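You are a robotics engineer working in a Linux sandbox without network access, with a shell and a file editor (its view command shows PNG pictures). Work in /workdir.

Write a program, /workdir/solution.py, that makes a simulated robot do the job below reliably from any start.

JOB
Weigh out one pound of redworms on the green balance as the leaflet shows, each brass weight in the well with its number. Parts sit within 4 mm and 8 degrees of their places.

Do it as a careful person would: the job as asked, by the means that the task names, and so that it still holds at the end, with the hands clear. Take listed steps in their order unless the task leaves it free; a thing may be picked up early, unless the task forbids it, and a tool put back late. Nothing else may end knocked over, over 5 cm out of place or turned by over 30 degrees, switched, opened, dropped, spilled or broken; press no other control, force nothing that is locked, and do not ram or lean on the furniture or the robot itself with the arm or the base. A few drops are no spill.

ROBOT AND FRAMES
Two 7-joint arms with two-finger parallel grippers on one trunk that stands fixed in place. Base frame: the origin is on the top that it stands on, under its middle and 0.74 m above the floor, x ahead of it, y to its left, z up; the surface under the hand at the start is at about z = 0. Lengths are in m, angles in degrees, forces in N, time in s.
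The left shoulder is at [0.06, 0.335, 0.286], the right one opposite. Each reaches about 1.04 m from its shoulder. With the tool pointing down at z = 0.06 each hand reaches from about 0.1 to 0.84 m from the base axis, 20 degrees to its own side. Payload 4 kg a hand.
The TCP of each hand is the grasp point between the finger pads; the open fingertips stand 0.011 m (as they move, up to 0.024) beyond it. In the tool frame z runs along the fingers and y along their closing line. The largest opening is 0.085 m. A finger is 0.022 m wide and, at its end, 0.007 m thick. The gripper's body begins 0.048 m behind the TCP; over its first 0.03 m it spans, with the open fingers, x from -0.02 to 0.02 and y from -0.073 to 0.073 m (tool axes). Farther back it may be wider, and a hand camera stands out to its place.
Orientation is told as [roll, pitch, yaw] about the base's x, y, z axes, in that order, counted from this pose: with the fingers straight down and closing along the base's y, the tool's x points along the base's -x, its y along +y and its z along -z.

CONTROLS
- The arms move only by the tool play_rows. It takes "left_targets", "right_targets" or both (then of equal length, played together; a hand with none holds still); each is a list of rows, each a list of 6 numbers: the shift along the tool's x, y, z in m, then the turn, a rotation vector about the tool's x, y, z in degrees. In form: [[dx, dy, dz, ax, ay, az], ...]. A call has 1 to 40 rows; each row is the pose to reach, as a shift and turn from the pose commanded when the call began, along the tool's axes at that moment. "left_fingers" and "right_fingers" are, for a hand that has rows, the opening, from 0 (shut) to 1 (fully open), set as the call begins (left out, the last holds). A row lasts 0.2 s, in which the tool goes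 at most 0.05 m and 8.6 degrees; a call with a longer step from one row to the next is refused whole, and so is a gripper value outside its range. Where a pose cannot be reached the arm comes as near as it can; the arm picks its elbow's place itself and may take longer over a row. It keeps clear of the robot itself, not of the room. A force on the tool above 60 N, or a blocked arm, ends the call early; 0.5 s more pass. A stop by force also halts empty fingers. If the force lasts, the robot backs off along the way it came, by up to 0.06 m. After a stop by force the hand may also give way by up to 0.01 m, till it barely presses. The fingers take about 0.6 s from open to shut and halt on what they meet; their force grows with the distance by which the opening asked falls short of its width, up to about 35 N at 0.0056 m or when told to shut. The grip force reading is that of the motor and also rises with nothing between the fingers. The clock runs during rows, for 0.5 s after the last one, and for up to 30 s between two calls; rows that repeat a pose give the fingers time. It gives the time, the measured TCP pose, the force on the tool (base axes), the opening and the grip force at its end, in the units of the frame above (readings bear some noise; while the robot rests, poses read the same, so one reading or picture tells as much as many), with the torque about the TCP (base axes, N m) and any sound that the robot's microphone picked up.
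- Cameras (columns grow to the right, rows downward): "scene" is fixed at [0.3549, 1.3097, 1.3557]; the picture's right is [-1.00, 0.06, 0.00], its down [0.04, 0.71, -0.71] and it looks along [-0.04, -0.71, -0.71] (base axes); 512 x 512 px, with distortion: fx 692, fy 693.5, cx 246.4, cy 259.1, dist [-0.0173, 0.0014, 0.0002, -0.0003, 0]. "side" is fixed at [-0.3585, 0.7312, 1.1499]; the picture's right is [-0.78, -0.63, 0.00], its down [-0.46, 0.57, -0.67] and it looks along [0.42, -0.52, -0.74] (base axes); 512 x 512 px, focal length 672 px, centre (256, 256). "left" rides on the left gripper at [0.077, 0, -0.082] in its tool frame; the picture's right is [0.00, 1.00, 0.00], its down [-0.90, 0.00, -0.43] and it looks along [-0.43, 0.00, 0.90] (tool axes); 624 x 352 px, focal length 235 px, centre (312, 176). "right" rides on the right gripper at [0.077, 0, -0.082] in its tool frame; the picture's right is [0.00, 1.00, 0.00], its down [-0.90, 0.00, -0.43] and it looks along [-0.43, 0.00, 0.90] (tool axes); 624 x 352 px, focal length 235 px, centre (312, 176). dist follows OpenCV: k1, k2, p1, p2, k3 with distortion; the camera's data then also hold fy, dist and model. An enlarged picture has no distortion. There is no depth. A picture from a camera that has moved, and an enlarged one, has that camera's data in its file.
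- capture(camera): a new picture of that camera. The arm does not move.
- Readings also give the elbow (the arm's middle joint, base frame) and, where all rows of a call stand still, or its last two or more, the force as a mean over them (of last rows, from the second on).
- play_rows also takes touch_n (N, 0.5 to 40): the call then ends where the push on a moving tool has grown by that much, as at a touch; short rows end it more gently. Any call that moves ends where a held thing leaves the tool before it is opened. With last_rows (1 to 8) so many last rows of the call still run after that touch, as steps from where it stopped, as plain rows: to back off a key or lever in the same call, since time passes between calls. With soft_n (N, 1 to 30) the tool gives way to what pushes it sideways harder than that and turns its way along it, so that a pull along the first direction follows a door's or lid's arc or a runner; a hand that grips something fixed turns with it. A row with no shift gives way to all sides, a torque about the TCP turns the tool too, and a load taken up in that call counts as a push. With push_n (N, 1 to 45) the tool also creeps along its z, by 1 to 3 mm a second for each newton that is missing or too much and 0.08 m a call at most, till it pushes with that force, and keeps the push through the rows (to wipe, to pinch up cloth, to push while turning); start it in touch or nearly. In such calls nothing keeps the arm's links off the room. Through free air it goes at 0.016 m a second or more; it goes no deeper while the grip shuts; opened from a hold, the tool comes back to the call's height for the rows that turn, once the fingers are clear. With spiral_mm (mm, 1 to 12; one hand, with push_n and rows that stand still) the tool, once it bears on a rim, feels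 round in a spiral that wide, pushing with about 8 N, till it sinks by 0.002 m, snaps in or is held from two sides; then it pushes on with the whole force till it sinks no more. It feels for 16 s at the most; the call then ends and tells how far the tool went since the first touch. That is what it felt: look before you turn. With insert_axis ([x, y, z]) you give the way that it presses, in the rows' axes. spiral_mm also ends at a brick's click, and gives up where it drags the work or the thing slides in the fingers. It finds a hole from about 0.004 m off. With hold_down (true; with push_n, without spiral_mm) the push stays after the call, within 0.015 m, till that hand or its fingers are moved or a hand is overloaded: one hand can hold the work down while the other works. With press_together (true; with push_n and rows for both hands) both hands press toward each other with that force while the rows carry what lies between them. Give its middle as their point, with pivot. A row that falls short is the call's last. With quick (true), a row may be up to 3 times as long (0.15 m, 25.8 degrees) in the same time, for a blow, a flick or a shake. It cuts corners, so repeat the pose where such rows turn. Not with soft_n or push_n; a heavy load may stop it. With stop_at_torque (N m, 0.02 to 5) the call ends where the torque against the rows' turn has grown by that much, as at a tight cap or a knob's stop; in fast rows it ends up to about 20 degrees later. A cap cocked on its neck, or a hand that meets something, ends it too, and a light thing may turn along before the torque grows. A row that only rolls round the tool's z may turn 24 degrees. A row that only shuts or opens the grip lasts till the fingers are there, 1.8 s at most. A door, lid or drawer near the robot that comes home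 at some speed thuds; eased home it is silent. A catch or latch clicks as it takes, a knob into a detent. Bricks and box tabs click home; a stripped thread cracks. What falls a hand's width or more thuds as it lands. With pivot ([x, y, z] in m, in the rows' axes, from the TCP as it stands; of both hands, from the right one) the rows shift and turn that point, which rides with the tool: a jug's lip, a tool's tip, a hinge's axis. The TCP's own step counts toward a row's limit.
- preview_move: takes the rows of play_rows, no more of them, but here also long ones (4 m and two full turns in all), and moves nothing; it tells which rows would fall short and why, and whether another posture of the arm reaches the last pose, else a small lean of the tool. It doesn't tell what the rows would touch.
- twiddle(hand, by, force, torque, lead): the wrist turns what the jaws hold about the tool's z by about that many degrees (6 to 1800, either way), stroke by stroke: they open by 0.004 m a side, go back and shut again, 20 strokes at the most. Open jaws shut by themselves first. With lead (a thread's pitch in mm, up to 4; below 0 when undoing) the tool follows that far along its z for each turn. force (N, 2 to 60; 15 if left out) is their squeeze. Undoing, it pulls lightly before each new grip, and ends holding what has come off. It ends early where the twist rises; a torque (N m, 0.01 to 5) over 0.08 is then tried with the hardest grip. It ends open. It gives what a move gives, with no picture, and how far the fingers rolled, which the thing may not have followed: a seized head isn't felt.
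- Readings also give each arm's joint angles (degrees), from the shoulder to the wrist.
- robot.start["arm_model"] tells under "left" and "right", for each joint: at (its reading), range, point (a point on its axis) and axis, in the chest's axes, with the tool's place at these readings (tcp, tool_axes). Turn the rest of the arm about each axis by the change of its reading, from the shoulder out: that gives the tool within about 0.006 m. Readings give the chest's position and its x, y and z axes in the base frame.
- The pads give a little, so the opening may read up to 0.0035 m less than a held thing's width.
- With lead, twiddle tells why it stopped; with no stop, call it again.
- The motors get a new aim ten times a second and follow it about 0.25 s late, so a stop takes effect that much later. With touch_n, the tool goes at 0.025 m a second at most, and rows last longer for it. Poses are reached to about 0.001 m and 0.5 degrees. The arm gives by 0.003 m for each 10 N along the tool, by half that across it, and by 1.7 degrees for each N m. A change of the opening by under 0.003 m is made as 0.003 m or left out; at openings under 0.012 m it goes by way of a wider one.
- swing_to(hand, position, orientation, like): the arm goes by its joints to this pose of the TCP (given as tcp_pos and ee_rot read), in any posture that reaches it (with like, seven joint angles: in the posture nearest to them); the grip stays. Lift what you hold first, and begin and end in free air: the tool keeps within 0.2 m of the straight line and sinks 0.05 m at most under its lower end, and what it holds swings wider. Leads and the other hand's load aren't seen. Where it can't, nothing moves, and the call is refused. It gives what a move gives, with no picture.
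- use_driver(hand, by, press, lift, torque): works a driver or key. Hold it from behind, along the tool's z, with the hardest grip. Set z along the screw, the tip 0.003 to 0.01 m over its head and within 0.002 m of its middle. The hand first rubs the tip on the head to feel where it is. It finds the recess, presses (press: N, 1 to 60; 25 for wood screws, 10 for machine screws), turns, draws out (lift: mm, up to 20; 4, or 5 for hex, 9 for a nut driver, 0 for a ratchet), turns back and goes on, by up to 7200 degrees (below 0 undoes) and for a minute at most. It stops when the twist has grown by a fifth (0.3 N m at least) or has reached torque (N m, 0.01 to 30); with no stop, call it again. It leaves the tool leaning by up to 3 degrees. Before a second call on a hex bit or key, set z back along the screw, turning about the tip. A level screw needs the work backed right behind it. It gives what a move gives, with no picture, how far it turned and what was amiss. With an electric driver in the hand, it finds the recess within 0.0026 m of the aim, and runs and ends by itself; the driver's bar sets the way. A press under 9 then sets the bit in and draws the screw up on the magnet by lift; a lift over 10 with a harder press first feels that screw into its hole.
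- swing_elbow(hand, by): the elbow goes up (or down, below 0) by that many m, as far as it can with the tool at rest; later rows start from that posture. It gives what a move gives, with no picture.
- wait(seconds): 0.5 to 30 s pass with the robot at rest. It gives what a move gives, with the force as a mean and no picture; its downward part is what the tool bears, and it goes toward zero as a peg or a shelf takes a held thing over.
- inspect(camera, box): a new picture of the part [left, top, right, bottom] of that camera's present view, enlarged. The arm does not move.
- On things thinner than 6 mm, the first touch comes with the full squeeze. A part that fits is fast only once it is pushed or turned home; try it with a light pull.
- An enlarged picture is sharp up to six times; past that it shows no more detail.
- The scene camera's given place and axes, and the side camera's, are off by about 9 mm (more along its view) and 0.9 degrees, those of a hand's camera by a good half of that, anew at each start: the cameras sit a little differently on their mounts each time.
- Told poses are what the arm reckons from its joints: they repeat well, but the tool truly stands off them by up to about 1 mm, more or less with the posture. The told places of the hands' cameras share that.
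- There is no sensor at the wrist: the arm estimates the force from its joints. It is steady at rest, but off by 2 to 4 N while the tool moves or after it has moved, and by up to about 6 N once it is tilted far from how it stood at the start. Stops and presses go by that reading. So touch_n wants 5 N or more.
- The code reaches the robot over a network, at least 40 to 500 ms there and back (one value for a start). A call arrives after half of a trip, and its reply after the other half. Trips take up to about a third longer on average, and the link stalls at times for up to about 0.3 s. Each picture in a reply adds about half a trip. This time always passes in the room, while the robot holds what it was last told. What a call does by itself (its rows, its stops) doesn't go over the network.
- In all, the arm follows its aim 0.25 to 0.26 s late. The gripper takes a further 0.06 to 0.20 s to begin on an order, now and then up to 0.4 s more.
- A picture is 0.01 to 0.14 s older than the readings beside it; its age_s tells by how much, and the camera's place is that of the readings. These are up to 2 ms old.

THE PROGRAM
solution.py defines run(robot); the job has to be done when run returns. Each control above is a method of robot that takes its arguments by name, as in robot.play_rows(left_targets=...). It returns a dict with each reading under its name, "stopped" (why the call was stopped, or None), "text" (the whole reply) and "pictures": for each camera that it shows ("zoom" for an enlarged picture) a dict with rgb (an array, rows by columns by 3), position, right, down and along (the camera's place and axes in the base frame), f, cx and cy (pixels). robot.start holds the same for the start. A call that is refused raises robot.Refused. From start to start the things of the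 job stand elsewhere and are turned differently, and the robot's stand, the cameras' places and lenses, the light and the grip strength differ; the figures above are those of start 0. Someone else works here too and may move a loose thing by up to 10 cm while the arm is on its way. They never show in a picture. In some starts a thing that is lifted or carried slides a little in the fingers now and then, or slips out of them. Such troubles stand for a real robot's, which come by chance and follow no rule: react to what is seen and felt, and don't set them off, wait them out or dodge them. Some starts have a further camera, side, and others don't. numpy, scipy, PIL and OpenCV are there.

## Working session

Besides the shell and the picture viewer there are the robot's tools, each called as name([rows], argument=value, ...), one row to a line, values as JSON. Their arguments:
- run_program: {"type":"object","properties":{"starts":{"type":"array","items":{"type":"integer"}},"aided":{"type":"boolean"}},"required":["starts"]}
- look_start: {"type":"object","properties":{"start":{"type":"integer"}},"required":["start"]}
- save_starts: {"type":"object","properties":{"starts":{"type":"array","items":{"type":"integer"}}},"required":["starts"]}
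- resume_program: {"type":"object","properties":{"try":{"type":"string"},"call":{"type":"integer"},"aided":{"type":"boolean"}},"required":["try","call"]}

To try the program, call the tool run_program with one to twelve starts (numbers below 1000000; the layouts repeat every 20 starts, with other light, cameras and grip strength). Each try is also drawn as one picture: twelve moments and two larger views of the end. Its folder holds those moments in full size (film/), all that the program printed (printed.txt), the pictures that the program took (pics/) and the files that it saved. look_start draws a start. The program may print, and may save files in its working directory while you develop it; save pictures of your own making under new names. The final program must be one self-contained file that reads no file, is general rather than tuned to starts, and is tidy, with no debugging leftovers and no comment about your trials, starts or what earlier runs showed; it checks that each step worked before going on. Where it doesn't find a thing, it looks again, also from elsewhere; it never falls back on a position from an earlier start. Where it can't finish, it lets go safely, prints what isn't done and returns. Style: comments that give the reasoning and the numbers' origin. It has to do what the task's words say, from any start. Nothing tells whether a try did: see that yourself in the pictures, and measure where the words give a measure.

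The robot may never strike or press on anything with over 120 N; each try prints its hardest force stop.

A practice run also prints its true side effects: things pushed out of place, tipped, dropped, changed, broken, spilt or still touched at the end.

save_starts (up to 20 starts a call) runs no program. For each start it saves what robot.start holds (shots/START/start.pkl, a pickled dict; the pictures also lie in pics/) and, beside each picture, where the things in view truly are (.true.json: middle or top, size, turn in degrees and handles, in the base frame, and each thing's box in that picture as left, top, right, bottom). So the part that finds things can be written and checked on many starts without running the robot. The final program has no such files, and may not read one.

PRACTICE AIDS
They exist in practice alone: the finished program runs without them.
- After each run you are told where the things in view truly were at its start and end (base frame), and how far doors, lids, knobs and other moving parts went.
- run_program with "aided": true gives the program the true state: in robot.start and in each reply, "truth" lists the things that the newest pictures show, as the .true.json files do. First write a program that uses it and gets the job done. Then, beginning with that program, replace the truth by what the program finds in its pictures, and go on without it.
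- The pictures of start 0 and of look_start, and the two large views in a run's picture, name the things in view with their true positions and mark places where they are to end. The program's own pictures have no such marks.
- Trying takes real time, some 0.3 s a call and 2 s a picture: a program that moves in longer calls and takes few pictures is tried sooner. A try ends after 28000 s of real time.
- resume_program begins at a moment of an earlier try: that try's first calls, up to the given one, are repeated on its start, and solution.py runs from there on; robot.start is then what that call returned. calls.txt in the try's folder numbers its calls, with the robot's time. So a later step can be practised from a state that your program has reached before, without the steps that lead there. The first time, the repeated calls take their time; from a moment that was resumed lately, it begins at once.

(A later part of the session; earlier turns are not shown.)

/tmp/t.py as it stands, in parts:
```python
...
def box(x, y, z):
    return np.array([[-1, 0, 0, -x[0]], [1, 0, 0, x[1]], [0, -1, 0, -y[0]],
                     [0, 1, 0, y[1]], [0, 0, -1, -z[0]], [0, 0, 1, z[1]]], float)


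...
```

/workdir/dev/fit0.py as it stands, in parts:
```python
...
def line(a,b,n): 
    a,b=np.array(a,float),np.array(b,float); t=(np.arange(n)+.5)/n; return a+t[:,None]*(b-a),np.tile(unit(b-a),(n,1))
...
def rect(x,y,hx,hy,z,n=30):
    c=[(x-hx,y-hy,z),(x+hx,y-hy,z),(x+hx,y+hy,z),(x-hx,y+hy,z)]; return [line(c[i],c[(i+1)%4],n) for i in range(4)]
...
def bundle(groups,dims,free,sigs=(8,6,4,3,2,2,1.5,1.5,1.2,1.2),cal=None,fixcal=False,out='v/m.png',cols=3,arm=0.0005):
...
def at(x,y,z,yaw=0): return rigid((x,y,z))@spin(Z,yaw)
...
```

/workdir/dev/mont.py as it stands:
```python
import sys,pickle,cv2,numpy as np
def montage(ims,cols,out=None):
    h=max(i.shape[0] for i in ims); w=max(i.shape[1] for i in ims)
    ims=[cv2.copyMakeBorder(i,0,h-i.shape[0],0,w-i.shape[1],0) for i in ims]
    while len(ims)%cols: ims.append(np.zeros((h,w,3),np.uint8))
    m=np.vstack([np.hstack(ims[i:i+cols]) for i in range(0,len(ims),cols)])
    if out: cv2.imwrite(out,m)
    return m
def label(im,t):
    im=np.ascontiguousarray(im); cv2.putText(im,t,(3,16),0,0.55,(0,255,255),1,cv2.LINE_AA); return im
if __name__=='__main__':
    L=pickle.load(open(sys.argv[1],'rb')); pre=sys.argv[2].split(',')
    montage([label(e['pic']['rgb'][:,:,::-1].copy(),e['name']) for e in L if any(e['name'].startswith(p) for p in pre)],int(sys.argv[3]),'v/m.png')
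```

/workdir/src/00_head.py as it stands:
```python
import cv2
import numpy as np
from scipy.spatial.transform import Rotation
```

View /workdir/v/m1.png

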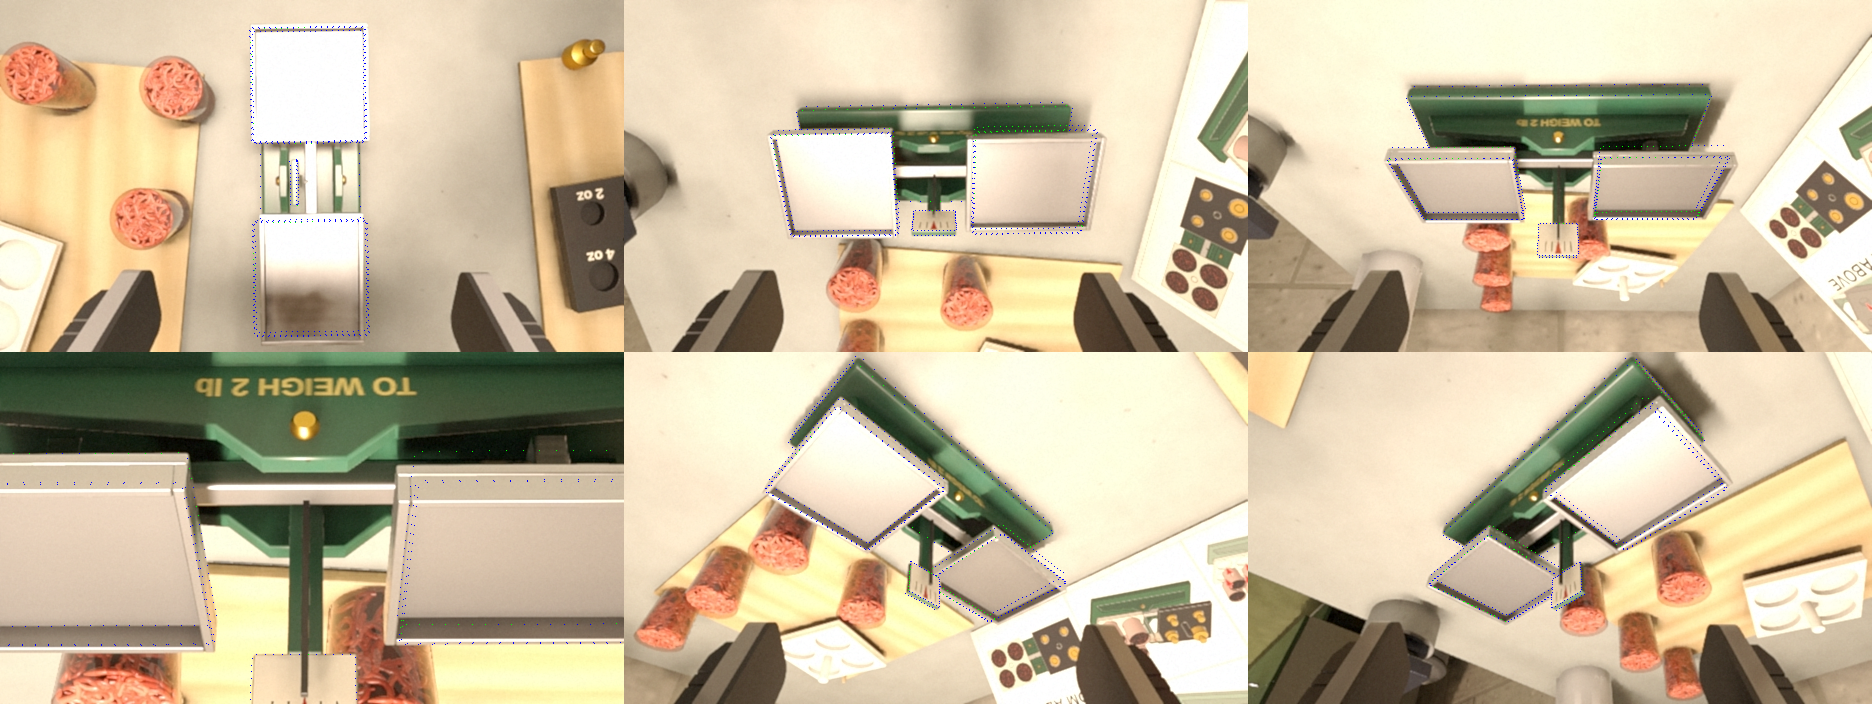

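View /workdir/v/m.png

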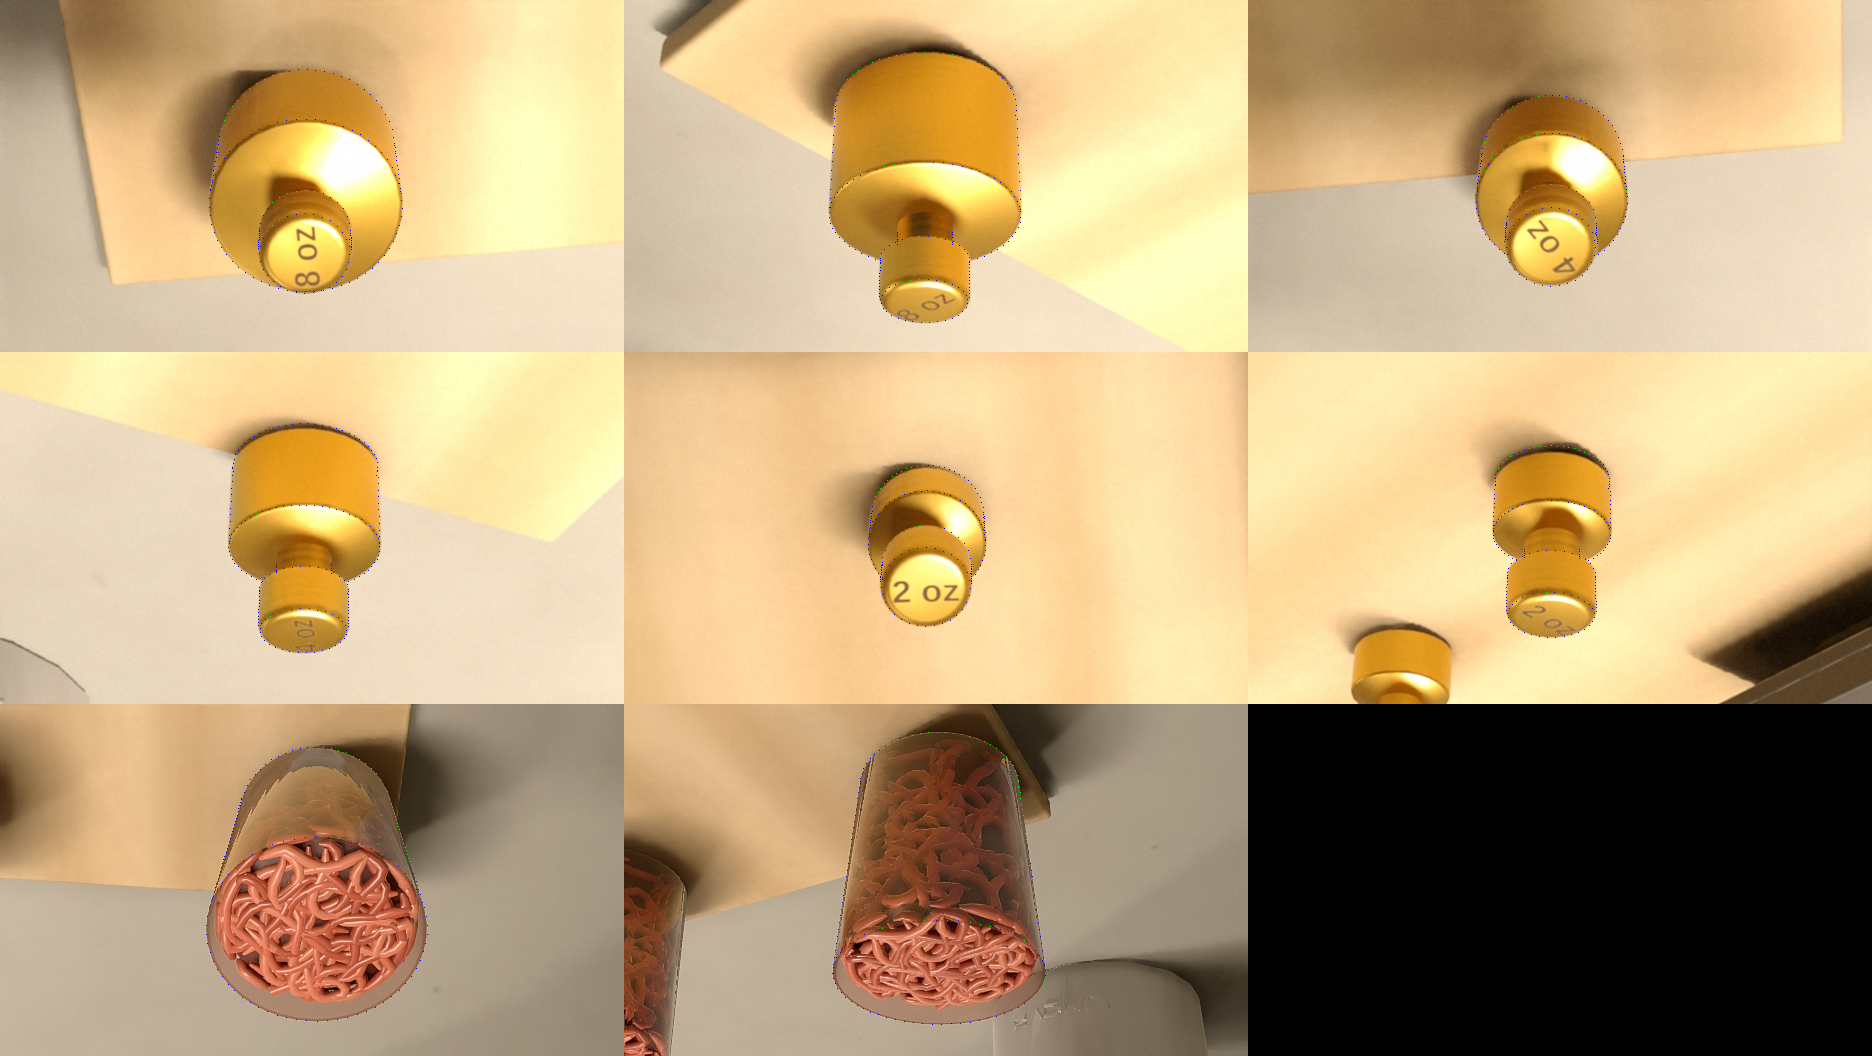

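```bash
cd /workdir; cat > dev/fit2.py <<'E'
import sys; sys.path.insert(0,'dev')
from fit0 import *
def balance(D,eye):
    E=rect(0,0,.135,.052,D['bz'],24)+rect(0,0,.135,.052,0.0,24); S=[box((-.135,.135),(-.052,.052),(0,D['bz']))]
    for x,k in((-.085,'l'),(.085,'r')):
        ox,oy=D[k+'x'],D[k+'y']; ix,iy=ox-D['wall'],oy-D['wall']
        E+=rect(x,0,ox,oy,D['pz'],20)+rect(x,0,ix,iy,D['pz'],20)+rect(x,0,ix,iy,D['pf'],20)+rect(x,0,ox,oy,D['pb'],20)
        S+=[box((x-ox,x+ox),(-oy,oy),(D['pb'],D['pf']))]+[box((x-ox,x+ox),y,(D['pb'],D['pz'])) for y in((-oy,-iy),(iy,oy))]+[box(xx,(-oy,oy),(D['pb'],D['pz'])) for xx in((x-ox,x-ix),(x+ix,x+ox))]
    w,y=D['dw'],D['dy']; c=[(-w,y,D['dz']),(w,y,D['dz']),(w,y,D['dt']),(-w,y,D['dt'])]; E+=[line(c[k],c[(k+1)%4],12) for k in range(4)]
    E+=[line((-w,D['dy2'],D['dt']),(w,D['dy2'],D['dt']),12)]
    S+=[box((-w,w),(y,D['dy2']),(D['dz'],D['dt'])),box((-.11,.11),(-.028,.028),(0,.035))]
    return E,S
if __name__=='__main__':
    L=pickle.load(open('runs/003_start13/log.pkl','rb')); V=lambda p:[e for e in L if e['name'].startswith(p)]
    D0,cal=pickle.load(open('dev/cal13.pkl','rb'))
    pr=[.002,.002,1e-5,1e-4,1e-4,.02]
    DB=dict(bz=.013,lx=.0575,ly=.0465,rx=.052,ry=.052,wall=.003,pz=.082,pf=.073,pb=.070,dw=.017,dy=.009,dy2=.0135,dz=.107,dt=.138)
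    G=[dict(model=balance,pose=at(.342,.0215,0,-178.8),views=[e for e in L if e['name'] in('bal0','bal1','bal2','bal3','bal4','dial')],prior=pr)]
    D,_=bundle(G,DB,list(DB),sigs=(2.5,2,2,1.5,1.5,1.2,1.2,1,1),cal=cal,fixcal=True,out='v/m1.png',cols=2)
    im=cv2.imread('v/m1.png'); cv2.imwrite('v/m1.png',cv2.resize(im[352:],None,fx=1.5,fy=1.5))
E
time python3 dev/fit2.py
```

```text
bz=12.90(0.42) lx=55.88(0.09) ly=43.42(0.10) rx=49.67(0.09) ry=49.49(0.10) wall=0.24(0.08) pz=81.58(0.23) pf=72.79(0.25) pb=68.29(0.29) dw=16.82(0.16) dy=8.90(0.26) dy2=12.87(0.41) dz=106.80(0.38) dt=137.49(0.41)
cal [ 0.0017 -0.0043  0.0022 -0.0028  0.0006 -0.0065] [-0.001   0.0015 -0.001  -0.0072  0.0005  0.001 ]
arm rms 0.0006213896849638477
[0.3416 0.0211 0.    ] -179.1 0.0
real	0m8.764s
user	0m9.591s
sys	0m0.289s
```

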